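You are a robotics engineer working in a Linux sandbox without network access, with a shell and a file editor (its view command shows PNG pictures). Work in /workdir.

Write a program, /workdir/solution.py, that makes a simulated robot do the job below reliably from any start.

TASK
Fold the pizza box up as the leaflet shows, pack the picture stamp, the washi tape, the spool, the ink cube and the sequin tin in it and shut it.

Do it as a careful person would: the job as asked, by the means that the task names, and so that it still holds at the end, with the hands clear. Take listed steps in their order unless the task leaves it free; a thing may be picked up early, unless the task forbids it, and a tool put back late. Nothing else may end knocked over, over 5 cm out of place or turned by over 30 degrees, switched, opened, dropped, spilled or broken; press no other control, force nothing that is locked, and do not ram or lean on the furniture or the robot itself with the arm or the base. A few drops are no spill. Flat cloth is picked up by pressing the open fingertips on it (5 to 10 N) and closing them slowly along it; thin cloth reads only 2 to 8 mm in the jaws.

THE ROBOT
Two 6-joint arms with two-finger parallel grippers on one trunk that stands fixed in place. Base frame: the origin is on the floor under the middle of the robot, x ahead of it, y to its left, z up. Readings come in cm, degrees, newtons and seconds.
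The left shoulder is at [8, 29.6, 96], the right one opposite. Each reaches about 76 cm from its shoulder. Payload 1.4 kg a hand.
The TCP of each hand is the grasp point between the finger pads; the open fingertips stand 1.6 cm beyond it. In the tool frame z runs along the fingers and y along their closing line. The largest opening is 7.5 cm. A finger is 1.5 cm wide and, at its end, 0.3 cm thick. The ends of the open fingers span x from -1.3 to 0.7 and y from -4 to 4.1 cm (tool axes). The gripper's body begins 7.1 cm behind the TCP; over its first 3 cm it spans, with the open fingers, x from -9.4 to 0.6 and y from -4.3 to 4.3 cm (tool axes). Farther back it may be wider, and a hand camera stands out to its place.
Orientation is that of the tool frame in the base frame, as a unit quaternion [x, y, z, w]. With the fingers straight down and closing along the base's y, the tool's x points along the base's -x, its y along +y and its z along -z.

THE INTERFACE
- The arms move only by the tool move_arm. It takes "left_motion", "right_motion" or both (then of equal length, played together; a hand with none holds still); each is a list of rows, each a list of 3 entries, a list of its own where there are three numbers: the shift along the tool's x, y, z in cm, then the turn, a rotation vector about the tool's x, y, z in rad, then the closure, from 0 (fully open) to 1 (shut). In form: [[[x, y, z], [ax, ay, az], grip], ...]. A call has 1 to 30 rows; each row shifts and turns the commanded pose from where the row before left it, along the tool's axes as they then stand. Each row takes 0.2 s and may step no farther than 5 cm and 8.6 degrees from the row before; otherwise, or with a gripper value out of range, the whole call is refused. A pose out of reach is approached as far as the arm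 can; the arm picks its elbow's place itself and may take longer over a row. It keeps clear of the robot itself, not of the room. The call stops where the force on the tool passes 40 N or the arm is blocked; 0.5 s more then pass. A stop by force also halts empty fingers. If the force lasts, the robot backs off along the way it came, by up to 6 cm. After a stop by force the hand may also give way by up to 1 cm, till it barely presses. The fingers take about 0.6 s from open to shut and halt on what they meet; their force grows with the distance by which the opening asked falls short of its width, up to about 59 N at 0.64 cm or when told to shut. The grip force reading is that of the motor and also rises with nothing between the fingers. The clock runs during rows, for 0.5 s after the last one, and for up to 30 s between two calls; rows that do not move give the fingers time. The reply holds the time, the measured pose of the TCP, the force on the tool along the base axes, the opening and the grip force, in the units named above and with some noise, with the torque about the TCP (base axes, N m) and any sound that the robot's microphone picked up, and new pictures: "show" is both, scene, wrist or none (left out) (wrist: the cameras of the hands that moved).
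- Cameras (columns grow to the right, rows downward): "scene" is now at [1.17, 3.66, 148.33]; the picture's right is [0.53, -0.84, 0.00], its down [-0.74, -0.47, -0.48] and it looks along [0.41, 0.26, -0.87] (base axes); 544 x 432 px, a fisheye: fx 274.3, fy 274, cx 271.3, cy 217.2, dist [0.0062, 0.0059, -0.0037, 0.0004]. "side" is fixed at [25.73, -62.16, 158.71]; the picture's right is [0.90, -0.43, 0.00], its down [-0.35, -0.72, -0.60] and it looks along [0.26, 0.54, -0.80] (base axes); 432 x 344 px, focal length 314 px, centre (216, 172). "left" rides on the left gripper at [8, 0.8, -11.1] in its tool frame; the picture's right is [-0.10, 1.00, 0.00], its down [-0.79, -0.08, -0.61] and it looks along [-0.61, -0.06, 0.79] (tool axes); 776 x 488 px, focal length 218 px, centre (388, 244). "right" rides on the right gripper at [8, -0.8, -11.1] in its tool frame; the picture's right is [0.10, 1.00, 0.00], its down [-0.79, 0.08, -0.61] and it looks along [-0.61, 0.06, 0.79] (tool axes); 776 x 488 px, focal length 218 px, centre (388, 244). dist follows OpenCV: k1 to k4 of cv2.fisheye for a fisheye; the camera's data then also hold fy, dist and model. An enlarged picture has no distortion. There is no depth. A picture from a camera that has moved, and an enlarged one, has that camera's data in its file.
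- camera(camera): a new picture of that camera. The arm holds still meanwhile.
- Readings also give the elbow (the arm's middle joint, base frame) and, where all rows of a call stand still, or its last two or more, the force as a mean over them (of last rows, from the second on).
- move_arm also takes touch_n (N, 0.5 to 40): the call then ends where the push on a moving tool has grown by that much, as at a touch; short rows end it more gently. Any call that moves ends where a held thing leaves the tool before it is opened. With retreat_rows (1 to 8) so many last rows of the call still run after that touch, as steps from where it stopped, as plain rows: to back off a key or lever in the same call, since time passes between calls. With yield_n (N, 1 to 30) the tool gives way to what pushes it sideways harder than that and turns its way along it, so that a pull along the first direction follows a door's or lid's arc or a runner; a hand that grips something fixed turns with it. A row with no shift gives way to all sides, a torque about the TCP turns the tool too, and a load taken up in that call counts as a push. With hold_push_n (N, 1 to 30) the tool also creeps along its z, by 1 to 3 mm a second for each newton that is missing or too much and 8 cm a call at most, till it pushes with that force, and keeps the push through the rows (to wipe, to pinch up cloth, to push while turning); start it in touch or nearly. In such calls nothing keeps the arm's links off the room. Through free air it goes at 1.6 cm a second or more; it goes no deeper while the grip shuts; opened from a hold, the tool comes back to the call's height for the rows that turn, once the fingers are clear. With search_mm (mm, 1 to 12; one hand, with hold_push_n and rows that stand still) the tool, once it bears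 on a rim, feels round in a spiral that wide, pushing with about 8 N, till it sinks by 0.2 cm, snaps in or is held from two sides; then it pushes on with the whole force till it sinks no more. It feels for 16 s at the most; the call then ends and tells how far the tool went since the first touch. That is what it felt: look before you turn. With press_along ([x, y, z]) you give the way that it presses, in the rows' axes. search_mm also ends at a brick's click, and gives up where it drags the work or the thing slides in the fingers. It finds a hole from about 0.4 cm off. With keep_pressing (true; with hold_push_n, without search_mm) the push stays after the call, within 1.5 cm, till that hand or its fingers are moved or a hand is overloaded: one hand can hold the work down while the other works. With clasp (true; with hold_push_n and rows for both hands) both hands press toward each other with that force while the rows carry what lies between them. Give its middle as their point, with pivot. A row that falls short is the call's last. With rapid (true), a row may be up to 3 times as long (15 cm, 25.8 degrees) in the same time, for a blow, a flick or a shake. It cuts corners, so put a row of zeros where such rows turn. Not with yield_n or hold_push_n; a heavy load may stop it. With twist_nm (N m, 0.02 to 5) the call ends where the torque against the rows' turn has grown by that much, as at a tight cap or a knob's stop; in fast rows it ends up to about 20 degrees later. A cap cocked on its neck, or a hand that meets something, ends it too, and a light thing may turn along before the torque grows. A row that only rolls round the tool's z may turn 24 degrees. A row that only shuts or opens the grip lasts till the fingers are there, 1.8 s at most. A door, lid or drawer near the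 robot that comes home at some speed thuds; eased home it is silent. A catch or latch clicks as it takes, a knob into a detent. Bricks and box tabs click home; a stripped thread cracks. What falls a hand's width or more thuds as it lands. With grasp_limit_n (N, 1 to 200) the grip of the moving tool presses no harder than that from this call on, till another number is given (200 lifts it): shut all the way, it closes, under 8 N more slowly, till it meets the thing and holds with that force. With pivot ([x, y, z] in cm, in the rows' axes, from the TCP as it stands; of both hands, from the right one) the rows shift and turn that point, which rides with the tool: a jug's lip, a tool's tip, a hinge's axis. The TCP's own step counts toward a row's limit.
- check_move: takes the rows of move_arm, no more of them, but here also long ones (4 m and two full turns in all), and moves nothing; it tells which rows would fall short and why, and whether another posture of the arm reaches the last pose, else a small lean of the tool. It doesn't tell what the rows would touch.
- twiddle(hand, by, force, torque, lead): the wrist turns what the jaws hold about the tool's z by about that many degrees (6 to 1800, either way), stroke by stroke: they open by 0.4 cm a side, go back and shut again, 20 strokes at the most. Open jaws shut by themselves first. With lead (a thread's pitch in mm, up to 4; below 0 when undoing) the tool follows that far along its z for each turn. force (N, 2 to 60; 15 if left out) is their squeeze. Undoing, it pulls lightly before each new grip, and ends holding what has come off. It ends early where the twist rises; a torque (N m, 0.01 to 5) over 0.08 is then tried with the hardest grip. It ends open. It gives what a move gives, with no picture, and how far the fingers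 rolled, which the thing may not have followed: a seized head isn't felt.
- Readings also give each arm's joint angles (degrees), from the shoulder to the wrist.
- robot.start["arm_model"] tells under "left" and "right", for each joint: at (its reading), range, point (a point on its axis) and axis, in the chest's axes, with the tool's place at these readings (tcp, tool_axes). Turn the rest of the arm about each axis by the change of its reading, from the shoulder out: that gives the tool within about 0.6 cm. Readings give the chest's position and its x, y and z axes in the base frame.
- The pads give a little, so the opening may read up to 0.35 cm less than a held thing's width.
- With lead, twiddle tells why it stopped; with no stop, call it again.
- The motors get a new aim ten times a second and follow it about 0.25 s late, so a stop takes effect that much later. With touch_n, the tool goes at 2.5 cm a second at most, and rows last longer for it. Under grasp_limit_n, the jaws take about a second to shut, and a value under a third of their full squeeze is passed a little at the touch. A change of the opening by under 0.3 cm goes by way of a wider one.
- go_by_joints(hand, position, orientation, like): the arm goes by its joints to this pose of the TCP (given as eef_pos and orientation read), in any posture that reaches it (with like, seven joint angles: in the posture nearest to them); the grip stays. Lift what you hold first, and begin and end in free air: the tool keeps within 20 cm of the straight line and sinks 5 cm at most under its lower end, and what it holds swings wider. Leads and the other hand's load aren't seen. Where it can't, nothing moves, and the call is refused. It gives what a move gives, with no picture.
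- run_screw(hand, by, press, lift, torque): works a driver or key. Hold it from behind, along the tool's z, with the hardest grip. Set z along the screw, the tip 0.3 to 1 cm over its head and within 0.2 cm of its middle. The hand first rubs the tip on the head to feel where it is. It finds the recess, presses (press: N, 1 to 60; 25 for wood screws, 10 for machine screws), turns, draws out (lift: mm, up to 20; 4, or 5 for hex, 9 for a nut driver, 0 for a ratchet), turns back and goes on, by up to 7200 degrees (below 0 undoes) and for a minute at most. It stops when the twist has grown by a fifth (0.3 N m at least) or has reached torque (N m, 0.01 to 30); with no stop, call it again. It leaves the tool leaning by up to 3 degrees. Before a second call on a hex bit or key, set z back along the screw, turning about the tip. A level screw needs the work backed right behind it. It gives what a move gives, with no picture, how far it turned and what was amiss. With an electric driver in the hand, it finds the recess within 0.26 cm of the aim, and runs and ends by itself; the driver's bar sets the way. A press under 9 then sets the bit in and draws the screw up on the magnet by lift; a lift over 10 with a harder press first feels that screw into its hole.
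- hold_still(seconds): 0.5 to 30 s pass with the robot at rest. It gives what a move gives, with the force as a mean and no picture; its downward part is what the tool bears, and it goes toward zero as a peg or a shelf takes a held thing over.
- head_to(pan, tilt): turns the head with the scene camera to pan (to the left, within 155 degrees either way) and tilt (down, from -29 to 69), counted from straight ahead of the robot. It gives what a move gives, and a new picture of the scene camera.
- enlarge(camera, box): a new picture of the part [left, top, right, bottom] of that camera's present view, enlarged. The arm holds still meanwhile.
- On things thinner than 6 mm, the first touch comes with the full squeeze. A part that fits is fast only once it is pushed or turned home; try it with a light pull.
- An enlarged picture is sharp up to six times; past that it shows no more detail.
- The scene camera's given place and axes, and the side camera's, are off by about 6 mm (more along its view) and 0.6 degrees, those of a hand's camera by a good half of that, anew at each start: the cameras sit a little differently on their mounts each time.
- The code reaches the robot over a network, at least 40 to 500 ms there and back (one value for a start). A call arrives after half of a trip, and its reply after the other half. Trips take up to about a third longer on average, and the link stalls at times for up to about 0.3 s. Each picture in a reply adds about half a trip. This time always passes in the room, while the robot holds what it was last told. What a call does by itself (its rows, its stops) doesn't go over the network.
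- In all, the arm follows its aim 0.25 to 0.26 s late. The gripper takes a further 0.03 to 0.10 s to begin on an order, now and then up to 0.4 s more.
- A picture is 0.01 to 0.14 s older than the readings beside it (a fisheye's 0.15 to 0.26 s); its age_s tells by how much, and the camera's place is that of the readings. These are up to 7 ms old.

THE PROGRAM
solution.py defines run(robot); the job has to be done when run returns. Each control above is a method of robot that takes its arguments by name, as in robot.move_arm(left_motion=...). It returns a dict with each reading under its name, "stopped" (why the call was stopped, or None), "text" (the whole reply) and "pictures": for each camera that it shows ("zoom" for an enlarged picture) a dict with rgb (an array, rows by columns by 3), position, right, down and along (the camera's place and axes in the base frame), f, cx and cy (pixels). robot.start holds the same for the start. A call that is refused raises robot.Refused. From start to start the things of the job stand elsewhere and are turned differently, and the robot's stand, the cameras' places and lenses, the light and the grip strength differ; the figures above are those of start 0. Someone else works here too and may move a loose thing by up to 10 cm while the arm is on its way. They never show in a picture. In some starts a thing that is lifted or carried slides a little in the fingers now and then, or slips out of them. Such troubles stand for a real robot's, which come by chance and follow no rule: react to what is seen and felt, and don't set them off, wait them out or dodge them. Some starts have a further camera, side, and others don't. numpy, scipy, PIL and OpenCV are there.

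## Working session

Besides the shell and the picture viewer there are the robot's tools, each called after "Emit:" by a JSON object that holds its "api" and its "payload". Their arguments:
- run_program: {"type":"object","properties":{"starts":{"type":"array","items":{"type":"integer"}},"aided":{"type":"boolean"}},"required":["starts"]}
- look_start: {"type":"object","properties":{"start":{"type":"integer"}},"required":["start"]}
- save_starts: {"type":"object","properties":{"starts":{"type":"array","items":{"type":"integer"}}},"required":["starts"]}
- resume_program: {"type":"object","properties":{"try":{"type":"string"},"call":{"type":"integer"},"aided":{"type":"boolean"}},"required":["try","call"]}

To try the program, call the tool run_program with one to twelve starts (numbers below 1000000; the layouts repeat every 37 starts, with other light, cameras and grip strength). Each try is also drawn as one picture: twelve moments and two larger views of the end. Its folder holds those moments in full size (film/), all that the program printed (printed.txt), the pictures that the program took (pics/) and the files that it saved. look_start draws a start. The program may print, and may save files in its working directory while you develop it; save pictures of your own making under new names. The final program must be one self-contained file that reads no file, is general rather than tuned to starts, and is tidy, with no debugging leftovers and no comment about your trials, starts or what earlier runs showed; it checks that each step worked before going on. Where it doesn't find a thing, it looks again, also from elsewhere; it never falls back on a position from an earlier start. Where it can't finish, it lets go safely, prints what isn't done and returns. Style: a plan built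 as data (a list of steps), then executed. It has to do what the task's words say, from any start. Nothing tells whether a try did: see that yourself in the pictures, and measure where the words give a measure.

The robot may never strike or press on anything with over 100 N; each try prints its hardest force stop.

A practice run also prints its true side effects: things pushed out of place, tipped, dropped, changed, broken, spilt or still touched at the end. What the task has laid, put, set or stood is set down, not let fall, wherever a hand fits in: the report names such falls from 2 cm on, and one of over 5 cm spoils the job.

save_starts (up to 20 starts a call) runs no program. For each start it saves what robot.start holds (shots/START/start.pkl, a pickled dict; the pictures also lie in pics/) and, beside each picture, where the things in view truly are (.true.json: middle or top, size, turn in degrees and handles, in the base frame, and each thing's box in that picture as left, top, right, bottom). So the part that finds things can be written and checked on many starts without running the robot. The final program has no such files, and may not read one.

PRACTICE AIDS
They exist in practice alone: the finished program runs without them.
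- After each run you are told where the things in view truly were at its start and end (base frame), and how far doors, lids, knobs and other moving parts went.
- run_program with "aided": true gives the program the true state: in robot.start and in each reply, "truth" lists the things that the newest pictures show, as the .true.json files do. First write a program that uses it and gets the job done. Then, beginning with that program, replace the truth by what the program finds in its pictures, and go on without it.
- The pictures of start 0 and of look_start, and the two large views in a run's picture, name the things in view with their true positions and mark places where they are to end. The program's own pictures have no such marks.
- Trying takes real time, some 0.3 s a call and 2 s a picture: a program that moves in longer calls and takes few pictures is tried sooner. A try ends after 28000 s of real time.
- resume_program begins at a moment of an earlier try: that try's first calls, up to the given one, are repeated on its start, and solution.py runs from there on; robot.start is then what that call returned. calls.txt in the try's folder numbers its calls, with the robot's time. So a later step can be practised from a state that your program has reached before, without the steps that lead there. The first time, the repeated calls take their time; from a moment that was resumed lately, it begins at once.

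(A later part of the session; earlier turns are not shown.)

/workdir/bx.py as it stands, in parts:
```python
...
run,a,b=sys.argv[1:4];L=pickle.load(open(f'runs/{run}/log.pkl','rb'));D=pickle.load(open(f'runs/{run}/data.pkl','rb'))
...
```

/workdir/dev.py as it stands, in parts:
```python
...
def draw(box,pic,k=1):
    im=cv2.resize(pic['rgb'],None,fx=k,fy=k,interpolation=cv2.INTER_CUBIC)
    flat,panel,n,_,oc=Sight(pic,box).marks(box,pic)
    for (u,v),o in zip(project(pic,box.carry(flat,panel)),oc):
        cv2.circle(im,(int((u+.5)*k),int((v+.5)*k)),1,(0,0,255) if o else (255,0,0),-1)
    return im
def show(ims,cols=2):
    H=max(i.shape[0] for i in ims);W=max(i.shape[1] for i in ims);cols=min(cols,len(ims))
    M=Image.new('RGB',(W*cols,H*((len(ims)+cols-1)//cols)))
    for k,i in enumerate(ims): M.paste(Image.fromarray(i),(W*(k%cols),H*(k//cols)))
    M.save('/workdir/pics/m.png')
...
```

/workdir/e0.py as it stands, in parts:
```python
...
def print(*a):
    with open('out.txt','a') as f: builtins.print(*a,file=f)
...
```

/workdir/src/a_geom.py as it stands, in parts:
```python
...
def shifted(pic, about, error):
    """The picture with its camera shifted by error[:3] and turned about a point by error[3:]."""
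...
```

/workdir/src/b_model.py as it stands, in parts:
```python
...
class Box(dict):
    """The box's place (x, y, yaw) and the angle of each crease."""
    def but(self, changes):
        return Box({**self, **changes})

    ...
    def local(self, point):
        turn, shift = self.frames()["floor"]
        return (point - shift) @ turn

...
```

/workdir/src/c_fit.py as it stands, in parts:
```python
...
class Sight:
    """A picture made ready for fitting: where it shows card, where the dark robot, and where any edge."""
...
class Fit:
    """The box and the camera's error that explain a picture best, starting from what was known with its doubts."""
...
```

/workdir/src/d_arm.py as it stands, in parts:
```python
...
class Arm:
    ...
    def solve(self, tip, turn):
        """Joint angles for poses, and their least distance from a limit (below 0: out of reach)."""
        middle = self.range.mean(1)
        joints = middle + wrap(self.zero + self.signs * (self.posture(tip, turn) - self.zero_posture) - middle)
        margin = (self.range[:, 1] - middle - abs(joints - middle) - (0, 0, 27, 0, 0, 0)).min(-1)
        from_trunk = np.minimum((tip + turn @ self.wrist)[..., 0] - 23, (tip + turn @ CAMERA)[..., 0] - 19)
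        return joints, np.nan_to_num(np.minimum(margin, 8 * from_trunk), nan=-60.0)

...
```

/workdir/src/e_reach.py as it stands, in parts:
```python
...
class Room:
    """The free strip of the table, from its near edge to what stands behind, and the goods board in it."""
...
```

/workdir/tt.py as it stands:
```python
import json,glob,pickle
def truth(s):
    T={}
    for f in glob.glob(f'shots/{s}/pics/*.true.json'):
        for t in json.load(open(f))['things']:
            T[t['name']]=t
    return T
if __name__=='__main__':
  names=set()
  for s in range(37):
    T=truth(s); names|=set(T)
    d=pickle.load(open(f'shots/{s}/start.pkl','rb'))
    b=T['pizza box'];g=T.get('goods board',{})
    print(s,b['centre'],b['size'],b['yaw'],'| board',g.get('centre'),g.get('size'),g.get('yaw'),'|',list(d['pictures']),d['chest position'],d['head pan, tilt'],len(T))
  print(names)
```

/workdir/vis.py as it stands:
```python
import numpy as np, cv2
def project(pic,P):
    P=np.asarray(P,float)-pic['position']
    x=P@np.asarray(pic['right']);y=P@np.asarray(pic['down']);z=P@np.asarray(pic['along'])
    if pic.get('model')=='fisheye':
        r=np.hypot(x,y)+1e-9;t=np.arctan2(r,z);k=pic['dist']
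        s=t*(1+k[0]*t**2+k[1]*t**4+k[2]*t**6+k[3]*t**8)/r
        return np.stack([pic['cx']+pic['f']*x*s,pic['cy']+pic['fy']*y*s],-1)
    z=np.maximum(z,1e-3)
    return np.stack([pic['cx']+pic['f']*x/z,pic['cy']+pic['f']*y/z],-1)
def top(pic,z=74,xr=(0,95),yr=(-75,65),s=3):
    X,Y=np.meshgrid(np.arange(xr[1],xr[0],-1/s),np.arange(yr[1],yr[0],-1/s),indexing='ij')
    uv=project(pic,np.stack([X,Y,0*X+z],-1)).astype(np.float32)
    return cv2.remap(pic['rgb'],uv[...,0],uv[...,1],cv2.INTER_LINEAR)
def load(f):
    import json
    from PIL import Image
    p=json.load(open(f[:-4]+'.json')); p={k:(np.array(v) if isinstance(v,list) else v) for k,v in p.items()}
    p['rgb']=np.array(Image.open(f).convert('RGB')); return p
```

```bash
cd /workdir && grep -v -E "spot|overhang" runs/093_start5/out.txt | sed -n '/roll the inner/,$p' | cut -c1-120; for s in 34 35; do echo == $s; grep -v -E "spot|overhang" runs/093_start$s/out.txt | sed -n '/crease the/,$p' | grep -vE '^ L[0-9]+ c[0-9/]+ t[0-9]+ . m... (top|inner|[RL]fear) [0-9]+!=' | cut -c1-110; done
```

```text
done: roll the inner wall into its slots
 L64 c476/394 t1051 r m1.0 y -2 Rside 89
 L65 c487/404 t1074 r m1.0 x 47 y -0 flap 11
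 L66 c496/412 t1091 r m0.9 flap 25
 L67 c510/425 t1115 r m0.9 flap 58
shift left ('right side', 0, 1, 0, 0) [ 47.  -0. 204.] [ 55.   3. 164.]
 L69 c520/433 t1146 r m0.7 x 55 y 3 yaw 164
 L71 c542/453 t1193 r m0.7 yaw 167
 L75 c577/484 t1269 r m0.8 yaw 171 flap 64 Rwing 11 Rwing 11!=1 flap 64!=57
 L76 c586/492 t1285 r m0.8 Rbear 96 Lbear 94 Rwing 14!=1 flap 65!=57
 L77 c595/500 t1302 r m0.8 Lwing 3 Rwing 14!=1 flap 65!=57
 L78 c604/508 t1318 r m0.9 Rwing 14!=1 flap 65!=57
 L79 c613/516 t1336 r m0.8 Rwing 18 Lwing 9 Rwing 18!=1 flap 66!=57 Lwing 9!=0
 L80 c622/524 t1352 r m0.8 flap 68 Rwing 22 Rwing 22!=1 flap 68!=57 Lwing 9!=0
 L81 c631/532 t1369 r m0.8 back -3 Rwing 22!=1 flap 68!=57 Lwing 11!=0
 L82 c640/540 t1387 r m0.8 Lwing 13 Rwing 23!=1 flap 68!=57 Lwing 13!=0
 L83 c649/548 t1404 r m0.7 Rwing 28 Rwing 28!=1 flap 68!=57 Lwing 12!=0
 L84 c664/562 t1435 r m0.7 Rwing 45 Rwing 45!=0 flap 70!=57 Lwing 12!=0
 L85 c666/563 t1438 r m0.5 Rwing 32 Rwing 32!=0 flap 67!=57 Lwing 12!=0
 L86 c668/564 t1446 r m1.0 Rwing 45
 L87 c684/579 t1478 r m0.5 x 54 Rwing 77 Rwing 77!=0 flap 69!=57 Lwing 10!=0
 L88 c686/580 t1486 r m1.0 Rbear 93 Rwing 92 Lwing 9
shift left ('right side', 0, 1, 0, 0) [ 55.   3. 170.] [ 51.   6. 170.]
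 L90 c697/589 t1521 r m0.7 x 49 y 6 Rwing 8 Lwing 9!=0 flap 70!=57 Rwing 8!=0
 L91 c706/597 t1538 r m0.7 Lwing 0 flap 69!=57 Rwing 7!=0
 L92 c717/607 t1562 r m0.7 Lwing 10 flap 68!=57
 L93 c726/615 t1578 r m0.8 yaw 168 Rwing 5 Lwing 24 flap 67!=57
 L94 c735/623 t1595 r m0.6 flap 65 Lwing 35 flap 65!=57
 L95 c737/624 t1604 r m0.7 back -0 flap 58
 L96 c752/638 t1634 r m0.8 Lwing 94
done: stand the wings and the flap up
 L98 c766/648 t1674 l m0.9 top 88 inner 91 Rwing 1 Lbear 91
 L100 c780/657 t1705 l m0.9 Rfear 83 Rfear 83!=90
 L101 c788/662 t1726 l m0.8 Rfear 83!=90
 L102 c794/666 t1739 l m1.0 Rfear 83!=90
 L103 c802/671 t1762 l m0.9 Rfear 83!=90
 L104 c808/675 t1774 l m0.9 Rfear 83!=90
shift left ('right side', 0, 1, 0, 0) [ 50.   6. 165.] [ 50.   9. 145.]
 L105 c811/676 t1781 l m0.9 Rfear 83!=90
 L106 c822/685 t1807 l m0.9 x 50 y 9 yaw 145 Rfear 83!=90
 L107 c828/689 t1820 l m0.9 Rfear 83!=90
done: pack the goods
 L108 c831/690 t1826 l m0.9 front 91 Rfear 83!=90
 L109 c834/692 t1833 r m0.6 Rfear 83!=90
 L110 c842/699 t1863 r m0.7 lid 18 Lwing 90 Rfear 83!=90 lid 18!=-1
done: raise the back wall
shift left ('right side', 0, 1, 0, 0) [ 50.   9. 145.] [ 48.   9. 165.]
 L111 c846/702 t1880 l m0.8 back 3 Rfear 82!=90 back 3!=14
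 L112 c852/707 t1894 l m0.9 x 48 yaw 165 lid 13 Lwing 87 Rfear 83!=90
 L113 c855/709 t1901 r m0.9 Rfear 83!=90
 L114 c860/713 t1922 l m0.9 back 92 lid 47 Rfear 82!=90
 L115 c863/715 t1935 l m0.9 y 10 lid 60
 L116 c867/718 t1945 l m0.9 back 86 lid 76 flap 81 Rfear 83!=90
 L117 c869/719 t1951 l m0.9 flap 97
 L118 c876/725 t1963 l m0.9 lid 85 flap 94 Rwing -2 Rfear 83!=90
 L119 c881/729 t1986 l m0.9 lid 82 flap 91 Rfear 82!=90
done: shut the lid
 L120 c884/731 t1999 l m0.9 Rfear 83!=90
 L121 c890/736 t2019 l m0.9 back 89 Rfear 83!=90
done: press the tabs home
== 34
done: crease the sides
 L31 c263/214 t482 r m0.9 Rfear -15 Rbear 77 Lfear -13
 L32 c269/219 t500 r m0.9 Rbear 93
 L34 c277/225 t521 r m1.0 y -30 Lbear 77
 L35 c283/230 t538 r m1.0 Lbear 91
  !! 239 None ['right hand out of reach, approached as far as the arm can: row 6 (row 6: the arm']
 L38 c299/243 t564 r m0.9 x 35 y -31 yaw 181 Rfear 32
 L39 c303/246 t570 l m1.0 front -1
 L41 c313/254 t594 r m1.0 Rfear 78
 L42 c319/259 t611 r m1.0 x 36 yaw 186 Rfear 88
 L45 c334/271 t643 r m1.0 y -32 Lfear 77
 L46 c340/276 t660 r m1.0 Lfear 89
done: turn the ears in
shift right ('left side', 0, 1, 0, 0) [ 37. -32. 185.] [ 36. -29. 185.]
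 L48 c351/285 t685 r m0.9 y -29
 L49 c363/296 t707 r m0.9 y -31 top 4 inner -4
shift right ('left side', 0, 1, 0, 0) [ 36. -31. 185.] [ 36. -29. 185.]
 L51 c371/302 t726 r m0.9 y -30
 L52 c383/313 t748 r m1.0 y -31
shift right ('left side', 0, 1, 0, 0) [ 36. -31. 185.] [ 33. -31. 175.]
 L54 c391/319 t766 r m1.0 x 33 yaw 176
 L58 c419/343 t829 r m1.0 y -33 inner 2
shift right ('left side', 0, 1, 0, 0) [ 34. -33. 176.] [ 33. -31. 176.]
 L60 c427/349 t847 r m1.0 y -32
 L61 c436/357 t861 r m1.0 inner 7 Lside 83
shift right ('left side', 0, 1, 0, 0) [ 33. -32. 177.] [ 30. -30. 182.]
 L63 c445/364 t880 r m0.9 x 30 y -29 yaw 182
 L65 c456/373 t910 l m0.9 front 45 top 8
done: raise the front wall
shift right ('left side', 0, 1, 0, 0) [ 31. -30. 181.] [ 30. -21. 196.]
 L67 c466/381 t931 r m0.9 y -20 yaw 196
  )) 399 click, click
  !! 402 None ['left hand out of reach, approached as far as the arm can: row 7 (row 7: the arm ']
  !! 403 None ['left hand out of reach, approached as far as the arm can: row 6 (row 6: joint 4 ']
  !! 404 None ['left hand out of reach, approached as far as the arm can: row 4 (row 4: the arm ']
shift right ('left side', 0, 1, 0, 0) [ 32. -26. 189.] [ 38. -20. 179.]
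 L69 c494/407 t999 r m1.0 y -26 yaw 190 front 92 top 81 inner 97 Lside 88 Lfear 101 Lfear 101!=90
 L70 c500/412 t1014 r m1.0 x 37 y -20 yaw 179
done: roll the inner wall into its slots
 L73 c521/430 t1056 r m1.0 Rwing 18
 L74 c530/438 t1071 r m0.8 y -19 Rwing 32
 L75 c545/452 t1098 r m1.0 Rwing 75
 L76 c557/463 t1122 r m1.0 Rwing 97
 L78 c571/475 t1145 r m1.0 Lwing 18
 L79 c580/483 t1159 r m0.8 x 36 Lwing 25
 L80 c589/491 t1174 r m0.9 Lwing 40
 L81 c604/505 t1200 r m1.0 lid -3 Lwing 93
 L83 c619/518 t1228 r m0.9 y -17 flap 16
 L84 c628/526 t1242 r m0.9 flap 32
 L85 c642/539 t1263 r m0.9 lid 0 flap 65
done: stand the wings and the flap up
 L87 c655/548 t1294 r m1.0 y -18 Lfear 100!=90
 L88 c664/554 t1318 r m0.9 Lside 91 Lfear 101!=90
 L89 c670/558 t1328 r m0.9 Rfear 85 Lfear 101!=90
done: pack the goods
 L98 c735/602 t1464 r m0.9 back 14
done: raise the back wall
stopped, as the lid cannot be reached; not done: shut the lid, press the tabs home
== 35
done: crease the sides
 L32 c260/210 t474 r m1.0 Rbear -13
 L33 c266/215 t490 r m0.9 Rbear 76
 L36 c280/226 t518 r m0.9 x 42 Rside 86 Rbear 94
 L38 c288/232 t539 r m1.0 Rbear 91 Lbear 76
 L39 c294/237 t557 r m1.0 Lbear 92
shift right ('right side', 0, -1, 0, 0) [ 42. -29. 162.] [ 37. -31. 167.]
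 L41 c306/247 t585 l m1.0 x 37 y -31 yaw 166
 L43 c316/255 t610 r m1.0 Lfear 76
 L44 c322/260 t628 r m0.9 Lfear 88
shift right ('left side', 0, 1, 0, 0) [ 38. -31. 166.] [ 35. -30. 191.]
 L46 c334/270 t657 l m0.9 x 35 y -30 yaw 188
 L48 c344/278 t682 r m1.0 Rfear 74
 L51 c359/290 t714 r m0.9 Rfear 88
done: turn the ears in
shift right ('left side', 0, 1, 0, 0) [ 34. -30. 186.] [ 33. -30. 186.]
 L53 c370/299 t739 r m0.9 x 33
 L54 c381/309 t760 r m0.9 y -31 inner 3
 L55 c392/319 t782 r m0.9 y -32
shift right ('left side', 0, 1, 0, 0) [ 33. -32. 186.] [ 30. -29. 196.]
 L57 c400/325 t799 r m0.9 x 31 y -29 yaw 194
  !! 329 stopped in row 12 (left hand): the force on the tool passed  []
 L59 c412/335 t832 l m0.9 x 33 y -37 top 4
shift right ('left side', 0, 1, 0, 0) [ 33. -37. 193.] [ 32. -28. 198.]
 L60 c415/337 t848 r m1.0 front 3
 L61 c421/342 t859 r m1.0 y -28 yaw 198
  !! 346 stopped in row 13 (left hand): the force on the tool passed  []
  !! 347 stopped in row 3 (left hand): the force on the tool passed i []
 L63 c431/350 t879 l m0.9 y -30 inner 8
  !! 355 stopped in row 14 (left hand): the force on the tool passed  []
  !! 356 stopped in row 2 (left hand): the force on the tool passed i []
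 L66 c443/359 t899 l m0.9 y -31
shift right ('left side', 0, 1, 0, 0) [ 33. -31. 197.] [ 31. -29. 197.]
 L68 c452/366 t922 r m1.0 x 31 y -29
  !! 370 stopped in row 14 (left hand): the force on the tool passed  []
 L70 c464/376 t954 l m1.0 x 33 y -36
shift right ('left side', 0, 1, 0, 0) [ 33. -36. 196.] [ 30. -28. 196.]
 L72 c473/383 t980 r m0.9 x 31 y -29 front 6
  !! 387 stopped in row 14 (left hand): the force on the tool passed  []
 L74 c485/393 t1013 l m0.9 x 32 y -35 yaw 194
shift right ('left side', 0, 1, 0, 0) [ 32. -35. 194.] [ 33. -29. 194.]
 L76 c494/400 t1040 r m0.9 x 33 y -29
  !! 404 stopped in row 15 (left hand): the force on the tool passed  []
 L78 c506/410 t1073 l m0.9 x 35 y -36 front 10
shift right ('left side', 0, 1, 0, 0) [ 35. -36. 195.] [ 33. -29. 195.]
 L80 c515/417 t1099 r m0.9 x 33 y -29
  !! 421 stopped in row 16 (left hand): the force on the tool passed  []
 L82 c527/427 t1132 l m1.0 y -33
shift right ('left side', 0, 1, 0, 0) [ 34. -33. 195.] [ 33. -28. 195.]
 L84 c536/434 t1154 r m0.9 y -29
 L85 c540/437 t1165 l m0.9 flap -3
 L86 c547/443 t1187 l m1.0 front 49 top 9 inner 3 inner 3!=9 top 9!=2
done: raise the front wall
shift right ('left side', 0, 1, 0, 0) [ 34. -29. 194.] [ 30. -23. 194.]
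 L87 c551/446 t1200 r m1.0 Lside 85 top 9!=2 inner 3!=9
 L88 c558/452 t1211 r m0.9 x 31 y -23
  !! 494 stopped in row 2 (left hand): the held thing left the tool;  []
  !! 497 None ['left hand out of reach, approached as far as the arm can: row 8 (row 8: the arm ']
  !! 498 None ['left hand out of reach, approached as far as the arm can: row 6 (row 6: joint 4 ']
  !! 499 None ['left hand out of reach, approached as far as the arm can: row 4 (row 4: the arm ']
shift right ('left side', 0, 1, 0, 0) [ 32. -27. 188.] [ 30. -21. 198.]
 L90 c609/501 t1310 r m1.0 y -24 yaw 189 front 57 top 42 inner 67 Lside 90 top 42!=52
 L91 c615/506 t1326 r m1.0 y -21 yaw 198
  )) 528 click, click
 L93 c642/531 t1380 l m1.0 y -22 yaw 189 front 91 top 93 inner 94
done: roll the inner wall into its slots
 L95 c656/543 t1415 r m0.9 x 32 Rwing 15
 L97 c674/559 t1445 r m0.8 Rwing 31
 L98 c689/573 t1472 r m0.8 yaw 194
 L99 c704/587 t1500 r m0.8 x 33 y -21
 L100 c719/601 t1528 r m0.9 yaw 197 Rwing 83
 L101 c730/611 t1550 r m0.9 Rwing 96
 L102 c732/612 t1553 r m1.0 flap -0
 L103 c744/623 t1574 r m1.0 Lwing 9
 L104 c753/631 t1589 r m1.0 Lwing 25
 L105 c762/639 t1605 r m1.0 Lwing 39
 L106 c777/653 t1631 r m1.0 Lwing 93
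 L108 c790/664 t1657 r m0.9 y -19 flap 13
 L109 c799/672 t1672 r m0.9 flap 29
 L110 c813/685 t1693 r m0.9 flap 62
done: stand the wings and the flap up
 L111 c820/690 t1714 r m0.9 x 31 Rside 90
 L112 c826/694 t1726 r m1.0 top 90
 L113 c834/699 t1750 r m0.8 Rfear 85 Lfear 85
 L114 c840/703 t1763 r m0.9 inner 91
 L117 c868/720 t1820 r m1.0 Lside 86
 L119 c883/730 t1853 l m0.8 front 88 Lside 90 Rfear 83!=90
 L122 c903/743 t1888 l m0.8 Lfear 82 Rfear 83!=90 Lfear 82!=90
done: pack the goods
 L127 c931/762 t1949 r m1.0 x 32 back 13 Lfear 83!=90
done: raise the back wall
shift right ('left side', 0, 1, 0, 0) [ 32. -19. 195.] [ 40. -16. 185.]
 L129 c942/771 t1982 l m1.0 x 41 y -16 yaw 185
 L131 c950/777 t2008 l m0.9 back 91 lid 49 top 91!=84 Rfear 83!=90
 L132 c953/779 t2022 l m0.9 x 42 y -15 yaw 190 top 91!=84 Rbear 93!=107 Lbear 91!=106
 L133 c957/782 t2034 l m0.8 x 43 y -14 lid 46 flap 150 Rbear 94 Rwing 93 top 91!=84 flap 150!=72 Rbear 94!=102
 L134 c960/784 t2048 l m0.9 back 39 flap 92 lid 47!=30 flap 92!=64 top 91!=84 Lfear 83!=90 Rfear 82!=90
shift right ('right side', -3, 1, 0, 0) [ 42. -14. 191.] [ 40. -17. 191.]
 L136 c970/792 t2082 l m0.9 x 40 y -16 lid 39 top 91!=84 Rfear 84!=90 flap 91!=65
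 L137 c973/794 t2088 r m0.7 flap 91!=65 Rfear 84!=90 lid 37!=29
 L138 c977/797 t2101 l m0.8 back 92 lid 60 top 91!=84 flap 91!=67 Rfear 82!=90
 L139 c980/799 t2111 l m0.8 back 96 flap 89 lid 59!=66 flap 89!=65 top 91!=84
 L140 c984/802 t2120 l m0.9 back 92 lid 69 flap 100 top 91!=84 Rfear 83!=90
 L141 c986/803 t2126 l m0.9 flap 106 top 91!=84 Rfear 83!=90
 L142 c991/807 t2134 l m0.9 x 41 yaw 193 lid 85 flap 95 top 91!=84 Rfear 83!=90
 L143 c996/811 t2157 l m0.9 y -14 top 91!=84 Rfear 83!=90 Lfear 84!=90
done: shut the lid
done: press the tabs home
```

```bash
cd /workdir && cat src/c_fit.py; cat ev.py; python3 - <<'E'
import pickle,numpy as np
D=pickle.load(open('runs/093_start5/data.pkl','rb'))
print(D[5]['mounts'])
for i in [0,1,2,3,4,6,10,20,30,45,64,66,69,70,71,73,75,76,79,82,85,86,88]:
    d=D[i];print(i,d['arm'][0],d['error'].round(1),d['joints'].round(),round(d['match']['all'],2))
E
```

```text
# Fitting the box's edges to pictures.


class Sight:
    """A picture made ready for fitting: where it shows card, where the dark robot, and where any edge."""

    def __init__(self, pic, box, room=None):
        self.pic = pic
        self.logs = np.log(cv2.GaussianBlur(pic["rgb"].astype(np.float32), (0, 0), 0.7) + 10)
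        warmth, light = self.logs[..., 0] - self.logs[..., 2], self.logs[..., 1]
        on_card = (self.outline(box, pic) > 0) & (warmth > 0.3)
        card, lit = (np.median(warmth[on_card]), np.percentile(light[on_card], 80)) if on_card.any() else (0.55, 5)
        self.brown = np.clip((warmth - card + 0.27) / 0.12, -1, 1)
        dark = ((self.brown < 0) & (light < lit - 0.65)).astype(np.uint8)
        self.free = 1 - cv2.dilate(cv2.erode(dark, np.ones((7, 7))), np.ones((13, 13))).astype(np.float32)
        self.gain = self.brown * self.free
        if room:
            rows, columns = np.indices(warmth.shape)[..., None]
            rays = ray(pic, columns, rows)
            points = pic["position"] + rays * (TABLE - pic["position"][2]) / np.minimum(rays[..., 2:], -1e-3)
            self.gain[~room.bare(points) & (self.gain > 0)] = 0

    @staticmethod
    def outline(box, camera):
        """The pixels that the box covers."""
        mask = np.zeros(camera["rgb"].shape[:2], np.uint8)
        points = box.carry(np.vstack([MARK_AT + Z * CARD / 2, MARK_AT - Z * CARD / 2]), np.tile(MARK_PANEL, 2))
        uv = (project(camera, points) * 4).round().astype(np.int32)
        ahead = np.where((points - camera["position"]) @ camera["along"] > 1, np.tile(MARK_PANEL, 2), -1)
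        for panel in set(ahead) - {-1}:
            cv2.fillConvexPoly(mask, cv2.convexHull(uv[ahead == panel]), 1, shift=2)
        return mask

    def marks(self, box, camera):
        """The edge marks in view: flat place, panel, normal in the picture, weight, and whether card lies beyond."""
        eye, middle = camera["position"], box.carry(MARK_AT, MARK_PANEL)
        face, cut = (((box.carry(MARK_AT + way, MARK_PANEL) - middle) * (eye - middle)).sum(1) for way in (Z, MARK_OUT))
        bend = np.array([0.0] + [box[name] for name in CREASES])[np.maximum(MARK_PANEL, MARK_BEYOND)]
        border, rim = np.sign(face)[:, None] * CARD / 2, MARK_BEYOND < 0
        mitre = np.where(rim, 0, np.tan(np.radians(bend.clip(-90, 90) / 2)))[:, None] * MARK_OUT
        near, far = rim | (abs(bend) > 25), rim & (cut > 0)
        flat = np.vstack([(MARK_AT + border * (Z - mitre))[near], (MARK_AT - border * Z)[far]])
        out, panel = (np.concatenate([column[near], column[far]]) for column in (MARK_OUT, MARK_PANEL))
        points = box.carry(flat, panel)
        uv, ahead, inward = (project(camera, box.carry(flat + way, panel))
                             for way in (0, 0.1 * np.cross(Z, out), -0.1 * out))
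        normal = unit((ahead - uv)[:, ::-1] * (1, -1))
        normal *= np.sign(((uv - inward) * normal).sum(1))[:, None]
        others = np.arange(len(NAMES)) != panel[:, None]
        hidden = ((box.crossings(eye, points, 0.05) < -0.3) & others).any(1)
        beside = points + 0.2 * (normal[:, :1] * camera["right"] + normal[:, 1:] * camera["down"])
        on_card = (~np.isnan(box.crossings(eye, beside, 0.1)) & others).any(1)
        on_card[:near.sum()] |= far[near]
        keep = ~hidden & ((points - eye) @ camera["along"] > 2) & (sample(self.free, uv[None])[0] > 0.99)
        crowd = np.exp(-((uv[keep, None] - uv[keep]) ** 2).sum(-1) / 60).sum(1)
        return flat[keep], panel[keep], normal[keep], 1 / crowd, on_card[keep]

    def profiles(self, uv, normal, on_card, reach):
        """For each mark and each step along its normal, how much the picture looks like its edge (0 to 1)."""
        steps = np.arange(-reach - 3, reach + 4.0)[:, None]
        lines = [uv[:, None] + steps * normal[:, None] + k * normal[:, None, ::-1] * (1, -1) for k in (-3, -1, 1, 3)]
        logs = np.array([sample(self.logs, line) for line in lines])
        brown, free = (np.mean([sample(image, line) for line in lines], 0) for image in (self.brown, self.free))
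        contrast = abs(logs[:, :, 4:-2] - logs[:, :, 2:-4]).max(-1).mean(0)
        edge = contrast ** 3 / (contrast ** 3 + 0.11 ** 3) * (0.75 + 0.25 * np.minimum(1, 2 * contrast))
        before, after = (brown[:, :-6] + brown[:, 1:-5]) / 2, (brown[:, 5:-1] + brown[:, 6:]) / 2
        suits = np.where(on_card[:, None], 0.45 + 0.3 * np.maximum(before, after), 0.5 + 0.3 * before - 0.2 * after)
        return edge * suits * (free[:, 3:-3] > 0.99)

    def evidence(self, box, camera):
        """How well the picture bears the box out: card and edges where it has them count for it, else against."""
        flat, panel, normal, weight, on_card = self.marks(box, camera)
        if len(flat) < 12:
            return -50.0, {}
        found = self.profiles(project(camera, box.carry(flat, panel)), normal, on_card, 2).max(1)
        match = {NAMES[i]: np.average(found[panel == i] > 0.3, weights=weight[panel == i]) for i in set(panel)}
        match["all"] = np.average(found > 0.3, weights=weight)
        return 2.5 * weight @ (found - 0.33) + self.gain[self.outline(box, camera) > 0].sum() / 120, match


class Fit:
    """The box and the camera's error that explain a picture best, starting from what was known with its doubts."""

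    def __init__(self, sight, box, about, error, doubt, loose):
        self.sight, self.base, self.about, self.names = sight, box, about, list(loose)
        self.known = np.r_[error, [box[name] for name in loose]]
        self.doubt = np.maximum(np.r_[doubt, list(loose.values())], 1e-3)
        self.values = self.known.copy()
        self.chance = np.random.default_rng(0)

    def state(self, values):
        return self.base.but(dict(zip(self.names, values[6:]))), shifted(self.sight.pic, self.about, values[:6])

    def surprise(self, values):
        return np.minimum(5 * np.log1p(((values - self.known) / self.doubt) ** 2 / 9), 45 / self.doubt).sum(-1)

    def worth(self, values):
        return self.sight.evidence(*self.state(values))[0] - self.surprise(values)

    def settle(self, values, spread, without=()):
        """Lets many guesses, spread around the values, slide onto the nearest edges, and returns the best."""
        marks = self.sight.marks(*self.state(values))
        flat, panel, normal, weight, on_card = (column[~np.isin(marks[1], hanging_on(without))] for column in marks)
        if len(flat) < 12:
            return values

        def pixels(guess):
            box, camera = self.state(guess)
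            return project(camera, box.carry(flat, panel))

        uv, reach = pixels(values), 60 if spread > 0.5 else 16
        slope = np.array([((pixels(values + 0.01 * e) - uv) * normal).sum(1) / 0.01 for e in np.eye(len(values))])
        profiles = self.sight.profiles(uv, normal, on_card, reach).astype(np.float32)
        peaks = profiles * (profiles >= cv2.dilate(profiles, np.ones((1, 3))))
        steps, rows = np.arange(-reach, reach + 1), np.arange(len(uv))
        pairs = (slope[:, None] * slope).reshape(-1, len(uv))
        guesses = values + spread * self.doubt * self.chance.normal(size=(1500 if spread > 0.5 else 30, len(values)))
        guesses[0] = values
        for width, count in ((6, 80), (4, 40), (2.5, 12), (1.7, 1)):
            scores = peaks[:, None] * np.exp(-0.5 * ((steps[:, None] - steps) / width) ** 2, dtype=np.float32)
            nearest = scores.argmax(2)
            for move in range(4):
                offsets = (guesses - values) @ slope
                peak = nearest[rows, (offsets + reach + 0.5).clip(0, 2 * reach).astype(int)]
                gaps = steps[peak] - offsets
                pull = weight * peaks[rows, peak] * np.exp(-0.5 * (gaps / width) ** 2)
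                if move == 0:
                    best = np.argsort(self.surprise(guesses) - 2.5 * pull.sum(1))[:count]
                    guesses, gaps, pull = guesses[best], gaps[best], pull[best]
                pull *= 2.5 / width ** 2
                matrix = (pull @ pairs.T).reshape(-1, len(values), len(values)) + np.diag(self.doubt ** -2)
                drift = (pull * gaps) @ slope.T - (guesses - self.known) / self.doubt ** 2
                guesses = guesses + np.linalg.solve(matrix, drift[..., None])[..., 0]
        return guesses[0]

    def scan(self, values, name, low, high):
        """The values with that angle of one crease which is worth most. The inner wall bends along with the top."""
        way = np.r_[np.zeros(6), [key == name or (name, key) == ("top", "inner") for key in self.names]]
        angles = np.arange(low, high, {"back": 1.2, "lid": 1.5, "front": 2.5, "top": 2.0}.get(name, 3.5))
        return max([values, *(np.where(way, angle, values) for angle in angles)], key=self.worth)

    def roam(self, shift, swivel):
        """Seeks a box that may have moved far, and goes on from the likeliest place."""
        def covered(guess):
            return self.sight.gain[self.sight.outline(*self.state(guess)) > 0].sum()

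        spread = np.r_[np.zeros(6), [{"x": shift, "y": shift, "yaw": swivel}.get(key, 0) for key in self.names]]
        guesses = [self.known] * 6
        for narrow in (1.0, 0.5, 0.25):
            more = np.repeat(guesses, 25, 0)
            guesses = sorted([*guesses, *(more + narrow * spread * self.chance.normal(size=more.shape))], key=covered)[-6:]
        settled = []
        for self.known in guesses:
            settled.append(self.settle(self.settle(self.known, 1.0), 1.0))
        self.values = max(settled, key=lambda guess: self.sight.evidence(*self.state(guess))[0])
        self.known = np.where(spread, self.values, self.known)

    def solve(self, spans):
        """Finds the place first, then each crease that may lie anywhere in a span, then all together."""
        values = self.settle(self.values, 1.0, spans)
        chained = any(PANELS[name][0] in spans for name in spans)
        for name in CREASES * (1 + chained):
            if name in spans:
                values = self.scan(values, name, *spans[name])
        self.values = self.settle(self.settle(values, 0.3), 0.1)
        box, camera = self.state(self.values)
        return box, self.values[:6], self.sight.evidence(box, camera)[1]


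from dev import *
import sys
from multiprocessing import Pool
exec(open('src/x_dbg.py').read())
cv2.setNumThreads(1)
ROOMS={8:(23.5,(47.3,25,-84.8)),0:(33,(51.3,18.4,-65)),14:(24,(32.8,26.8,174))}
def known(d): return {TN.get(n,n):t['now'] for t in d['truth'] if 'now' in t for n in [t['name'].replace('pizza box','').strip()]}
def cases(run,sel=None):
    D=pickle.load(open(f'runs/{run}/data.pkl','rb'))
    return [(run,i,D[i-1],D[i]) for i in range(1,len(D)) if sel is None or i in sel]
def one(c):
    run,i,p,d=c;pic=dict(d['pic'],rgb=cv2.imdecode(d['pic']['rgb'],1))
    exp=Box(d['expected']);prev=p['box'];T=Box(d['box']);K=known(d)
    ch=[k for k in CREASES if abs(exp[k]-prev[k])>.01 or abs(T[k]-exp[k])>8]
    spans={k:(min(exp[k],prev[k],T[k])-20,max(exp[k],prev[k],T[k])+25) for k in ch}
    moved=bool(ch) or abs(exp['x']-T['x'])+abs(exp['y']-T['y'])>.3 or exp['x']!=prev['x']
    loose={**dict(zip(('x','y','yaw'),(1,1,2.5) if moved else (.2,.2,.4))),**{k:15 if k in ch else 1.5 for k in CREASES}}
    t=time.time()
    n=ROOMS[int(run.split('start')[1])];room=Room(n[0],n[0]+35,n[1])
    F=Fit(Sight(pic,exp,room),exp,d['tip'],d['before'],[.2,.2,.2,.7,.7,.35] if d['before'].any() else [.7,.7,.6,3,3,2],loose);box,e,m=F.solve(spans)
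    if m.get('all',0)<.65: F.values=F.known;F.roam(5,15);box,e,m=F.solve(spans)
    rel=box.local(d['tip']+e[:3])-T.local(d['tip']+d['error'][:3]);dy=wrap(box['yaw']-e[5]-T['yaw']+d['error'][5])
    err={k:box[k]-K[k] for k in K}
    return run,i,rel,dy,err,ch,m,time.time()-t,(box,e),{k:(exp[k],K[k]) for k in K}
if __name__=='__main__':
    if sys.argv[1]=='v':
        ims=[]
        for a in sys.argv[2:]:
            run,i=a.split(':');c=cases(run,[int(i)])[0];r=one(c);d=c[3]
            ims.append(draw(r[8][0],shifted(dict(d['pic'],rgb=cv2.imdecode(d['pic']['rgb'],1)),d['tip'],r[8][1]))[0:360,110:670])
        show(ims,2)
    else:
        R=Pool(2).map(one,[c for run in sys.argv[1:] for c in cases(run)])
        for run,i,rel,dy,err,ch,m,t,_,K in R:
            bad={k:v for k,v in err.items() if abs(v)>3.5}
            if bad or abs(rel).max()>.35 or abs(dy)>1.5 or m.get('all',0)<.5:
                print(f"{run}:{i}",rel.round(1),f"{dy:.0f} m{m.get('all',0):.1f}",*[f"{k}{'*'*(k in ch)} {K[k][0]:.0f}>{K[k][1]:.0f} err {v:.0f} m{m.get(k,-1):.1f};" for k,v in bad.items()])
        print(len(R),'rel',np.median([abs(r[2]) for r in R],0),'t',np.mean([r[7] for r in R]))
        print(*[f"{k} {np.median(v):.1f}/{np.percentile(abs(np.array(v)),85):.1f};" for k in CREASES for v in [[r[4][k] for r in R if k in r[4] and k in r[5]]] if v])
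{'left': array([-0.08638704, -0.02878519,  0.13719137]), 'right': array([-0.10537365, -0.13138261, -0.17896272])}
0 r [ 0.  -0.1  0.1 -0.8 -2.3 -0.6] [-8. 45. 65. 60. 90. 18.] 0.96
1 l [ 0.3  0.5 -1.4  3.1 -0.7  0.9] [ 56.  58.  67.  -4.  91. -19.] 0.91
2 r [-0.1 -0.2  0.  -0.4 -1.3 -0.7] [  0.  32. 106.  27.  66. -53.] 0.89
3 r [-0.1 -0.2  0.  -0.1 -1.3 -0.7] [  0.  33. 105.  27.  66. -53.] 0.92
4 r [-0.1 -0.2  0.1 -0.1 -1.2 -0.7] [  1.  33. 105.  26.  67. -53.] 0.93
6 r [-0.1 -0.1  0.1  0.1 -1.  -0.6] [  1.  34. 103.  27.  67. -52.] 0.94
10 r [-0.1 -0.1  0.2  0.1 -0.9 -0.6] [ -6.  34. 102.  29.  67. -55.] 0.92
20 r [-0.1 -0.1  0.   0.  -0.5 -0.6] [ -3.  58.  60.  53.  65. -65.] 0.97
30 r [-0.1 -0.1  0.1 -0.1 -0.7 -0.6] [  1.  43.  81.  45.  64. -63.] 0.89
45 l [-0.1  0.4 -0.7  1.6 -0.2 -0.1] [ 36.  59.  58.  28.  58. -37.] 0.98
64 r [ 0.4  0.4  0.2  0.6 -1.6 -1.3] [ -3.  56.  63.  37.  78. -25.] 0.98
66 r [ 0.1 -0.   0.1  0.8 -1.7 -0.9] [ -1.  52.  72.  32.  79. -23.] 0.86
69 r [ 0.1 -0.1  0.2 -0.2 -1.8 -0.8] [ 20.  29. 110.  34.  78. -53.] 0.73
70 r [ 0.1 -0.1  0.2  0.  -1.4 -0.8] [ 20.  30. 109.  34.  77. -54.] 0.71
71 r [ 0.1 -0.1  0.2 -0.1 -1.3 -0.8] [ 20.  30. 108.  34.  77. -56.] 0.74
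73 r [ 0.1 -0.1  0.3 -0.2 -1.1 -0.8] [ 18.  32. 106.  36.  76. -60.] 0.74
75 r [ 0.  -0.1  0.1 -0.1 -0.9 -0.8] [ 12.  29. 112.  29.  63. -66.] 0.83
76 r [ 0.  -0.1  0.1 -0.1 -1.  -0.8] [ 11.  31. 108.  33.  63. -69.] 0.81
79 r [ 0.1 -0.1  0.1 -0.  -0.7 -0.8] [ 11.  30. 108.  33.  63. -68.] 0.85
82 r [ 0.1 -0.1  0.1 -0.1 -0.8 -0.8] [ 11.  29. 108.  32.  63. -67.] 0.82
85 r [ 0.1 -0.2  0.1  0.1 -1.3 -1. ] [ 17.  31. 104.  39.  76. -63.] 0.54
86 r [-0.3 -0.   0.3  0.7 -0.9 -0.9] [33. 59. 41. 61. 89. -1.] 0.96
88 r [-0.1 -0.1  0.3  0.8 -1.  -0.9] [33. 65. 30. 66. 90. -1.] 0.96
```

```bash
cd /workdir && cat dv.py; cat dev.py | tail -25; python3 dv.py 093_start5 70 82 86 88 2>&1 | tail -3
```

```text
from dev import *
import sys
D=pickle.load(open(f'runs/{sys.argv[1]}/data.pkl','rb'));ims=[]
for i in map(int,sys.argv[3:]):
    d=D[i];pic=dict(d['pic'],rgb=cv2.imdecode(d['pic']['rgb'],1))
    im=draw(Box(d['box']),shifted(pic,d['tip'],d['error'])) if sys.argv[2]=='1' else pic['rgb']
    ims.append(im[0:330,130:650])
show(ims,2)
import glob,json,pickle,time
from PIL import Image
for f in sorted(glob.glob('/workdir/src/[a-w]_*.py')): exec(compile(open(f).read(),f,'exec'))
np.set_printoptions(precision=2,suppress=True,linewidth=170)
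from vis import load
from tt import truth
def draw(box,pic,k=1):
    im=cv2.resize(pic['rgb'],None,fx=k,fy=k,interpolation=cv2.INTER_CUBIC)
    flat,panel,n,_,oc=Sight(pic,box).marks(box,pic)
    for (u,v),o in zip(project(pic,box.carry(flat,panel)),oc):
        cv2.circle(im,(int((u+.5)*k),int((v+.5)*k)),1,(0,0,255) if o else (255,0,0),-1)
    return im
def show(ims,cols=2):
    H=max(i.shape[0] for i in ims);W=max(i.shape[1] for i in ims);cols=min(cols,len(ims))
    M=Image.new('RGB',(W*cols,H*((len(ims)+cols-1)//cols)))
    for k,i in enumerate(ims): M.paste(Image.fromarray(i),(W*(k%cols),H*(k//cols)))
    M.save('/workdir/pics/m.png')
def truebox(s):
    T=truth(s);b=T['pizza box'];P=[];Q=[]
    for n,q in {'':(0,0),' right side':(10.71,0),' left side':(-10.71,0),' back wall':(0,11.24),' front wall':(0,-11.23),' inner wall':(0,-16.96),' lid':(0,21.92),' lid flap':(0,32.15),' right back ear':(10.7,11.18),' right front ear':(10.7,-11.24),' left front ear':(-10.7,-11.24),' right lid wing':(9.69,22.26)}.items():
        if 'pizza box'+n in T: P.append(complex(*T['pizza box'+n]['centre'][:2]));Q.append(complex(*q))
    P=np.array(P);Q=np.array(Q);r=((P-P.mean())*np.conj(Q-Q.mean())).sum();r/=abs(r);c=P.mean()-r*Q.mean()
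    return flat_box(c.real,c.imag,np.degrees(np.angle(r)))
```

View /workdir/pics/m.png

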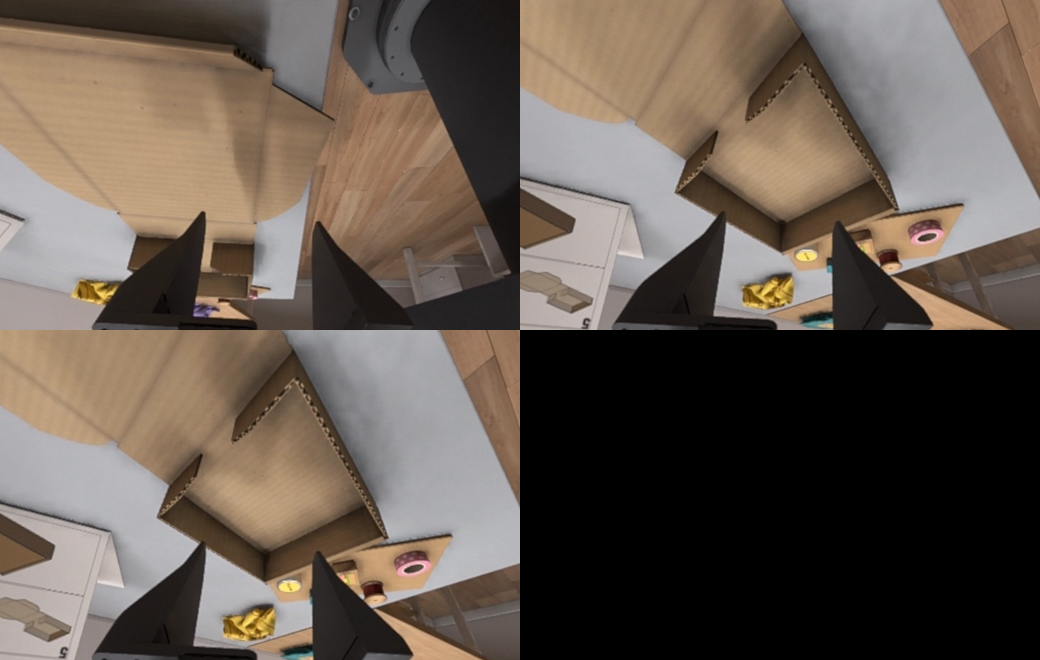

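```bash
cd /workdir && python3 - <<'E'
from dev import *
D=pickle.load(open('runs/093_start5/data.pkl','rb'));ims=[]
for i in (70,82):
    d=D[i];pic=dict(d['pic'],rgb=cv2.imdecode(d['pic']['rgb'],1))
    ims.append(draw(Box(d['box']),shifted(pic,d['tip'],d['error']))[0:330,0:520])
for i in (2,3,69,70,73,76,82):
    d=D[i];pic=dict(d['pic'],rgb=cv2.imdecode(d['pic']['rgb'],1));room=Room(0,0,0);vars(room).update(d['room'])
    B=Box(d['box']).but({'left wing':0,'right wing':0,'back':0,'lid':0,'flap':57*(i>60)})
    F=Fit(Sight(pic,B,room),B,d['tip'],d['error'],(.7,.7,.6,3,3,2),dict(x=1,y=1,yaw=2));b,e,m=F.solve({})
    print(i,d['error'].round(1),e.round(1),round(m['all'],2),b.local(d['tip']+e[:3]).round(1),Box(d['box']).local(d['tip']+d['error'][:3]).round(1),round(d['box']['back'],1),round(d['box']['lid'],1))
    if i in(70,82): ims.append(draw(b,shifted(pic,d['tip'],e))[0:330,0:520])
show(ims,2)
E
python3 bx.py 093_start5 433 445 'right wing'
```

```text
2 [-0.1 -0.2  0.  -0.4 -1.3 -0.7] [-0.2 -0.3  0.1 -0.1 -1.2 -0.7] 0.91 [10.4  0.8  4.7] [10.4  0.5  4.6] -0.2 0.3
3 [-0.1 -0.2  0.  -0.1 -1.3 -0.7] [-0.1 -0.2  0.  -0.1 -1.4 -0.7] 0.92 [10.   0.2  4.6] [10.   0.2  4.6] -0.2 0.3
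69 [ 0.1 -0.1  0.2 -0.2 -1.8 -0.8] [ 0.1 -0.1  0.1  0.  -1.8 -0.8] 0.74 [ 8.7 23.9  4.8] [ 8.7 23.9  4.8] 1.1 -1.0
70 [ 0.1 -0.1  0.2  0.  -1.4 -0.8] [ 0.1 -0.1  0.1  0.1 -1.7 -0.8] 0.7 [ 9.4 23.3  4.5] [ 9.4 23.4  4.7] 0.8 -0.8
73 [ 0.1 -0.1  0.3 -0.2 -1.1 -0.8] [ 0.1 -0.1  0.1 -0.1 -1.5 -0.9] 0.74 [ 9.5 23.2  4.2] [ 9.5 23.3  4.4] 0.7 -0.3
76 [ 0.  -0.1  0.1 -0.1 -1.  -0.8] [ 0.1 -0.2  0.1  0.1 -0.8 -0.9] 0.76 [ 8.2 23.5  5. ] [ 8.4 23.2  5. ] -0.4 -0.9
82 [ 0.1 -0.1  0.1 -0.1 -0.8 -0.8] [ 0.1 -0.1  0.1  0.1 -0.7 -0.8] 0.74 [ 7.8 23.5  5.5] [ 7.9 23.5  5.5] -3.7 0.6
39.0
433 r 8.6,23.5,4.7 F 1,2,-2 w7.4/0 | 55.2,2.9,74.1,162.0,0.0 0.2 
434 r 8.6,23.6,2.1 F -4,-3,-2 w7.4/0 | 55.2,2.9,74.1,162.0,0.0 0.2 
435 r 8.0,23.1,0.8 F 2,2,0 w7.4/0 | 55.4,2.8,74.1,164.0,0.0 0.2 
436 r 9.6,23.9,-0.4 F 2,-2,30 w7.4/0 | 55.4,2.8,74.2,164.0,0.0 0.5 
437 r 9.2,24.0,-0.5 F 3,-1,29 w6.4/16 | 55.4,2.8,74.2,164.0,0.0 0.6 
438 r 8.2,23.6,0.7 F 0,-0,21 w5.1/0 | 55.4,2.8,74.2,164.0,0.0 0.8 
439 r 7.4,23.6,0.9 F -4,-3,19 w3.8/0 | 55.3,2.9,74.2,164.0,0.0 0.8 
440 r 7.2,23.6,1.1 F -2,-1,24 w3.7/0 | 55.3,2.9,74.2,164.0,0.0 0.8 
441 r 8.6,23.2,1.6 F -2,-0,1 w7.5/0 | 55.3,2.9,74.2,164.0,0.0 0.8 
442 r 9.4,23.2,4.6 F -3,-1,-1 w7.5/0 | 55.3,2.9,74.2,164.0,0.0 0.8 
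443 r 8.9,23.3,4.7 F 3,1,0 w7.5/0 | 55.3,2.9,74.2,164.0,0.0 0.8 
444 r 8.7,23.3,2.2 F -3,-2,-0 w7.5/0 | 55.3,2.9,74.2,164.0,0.0 0.8 
```

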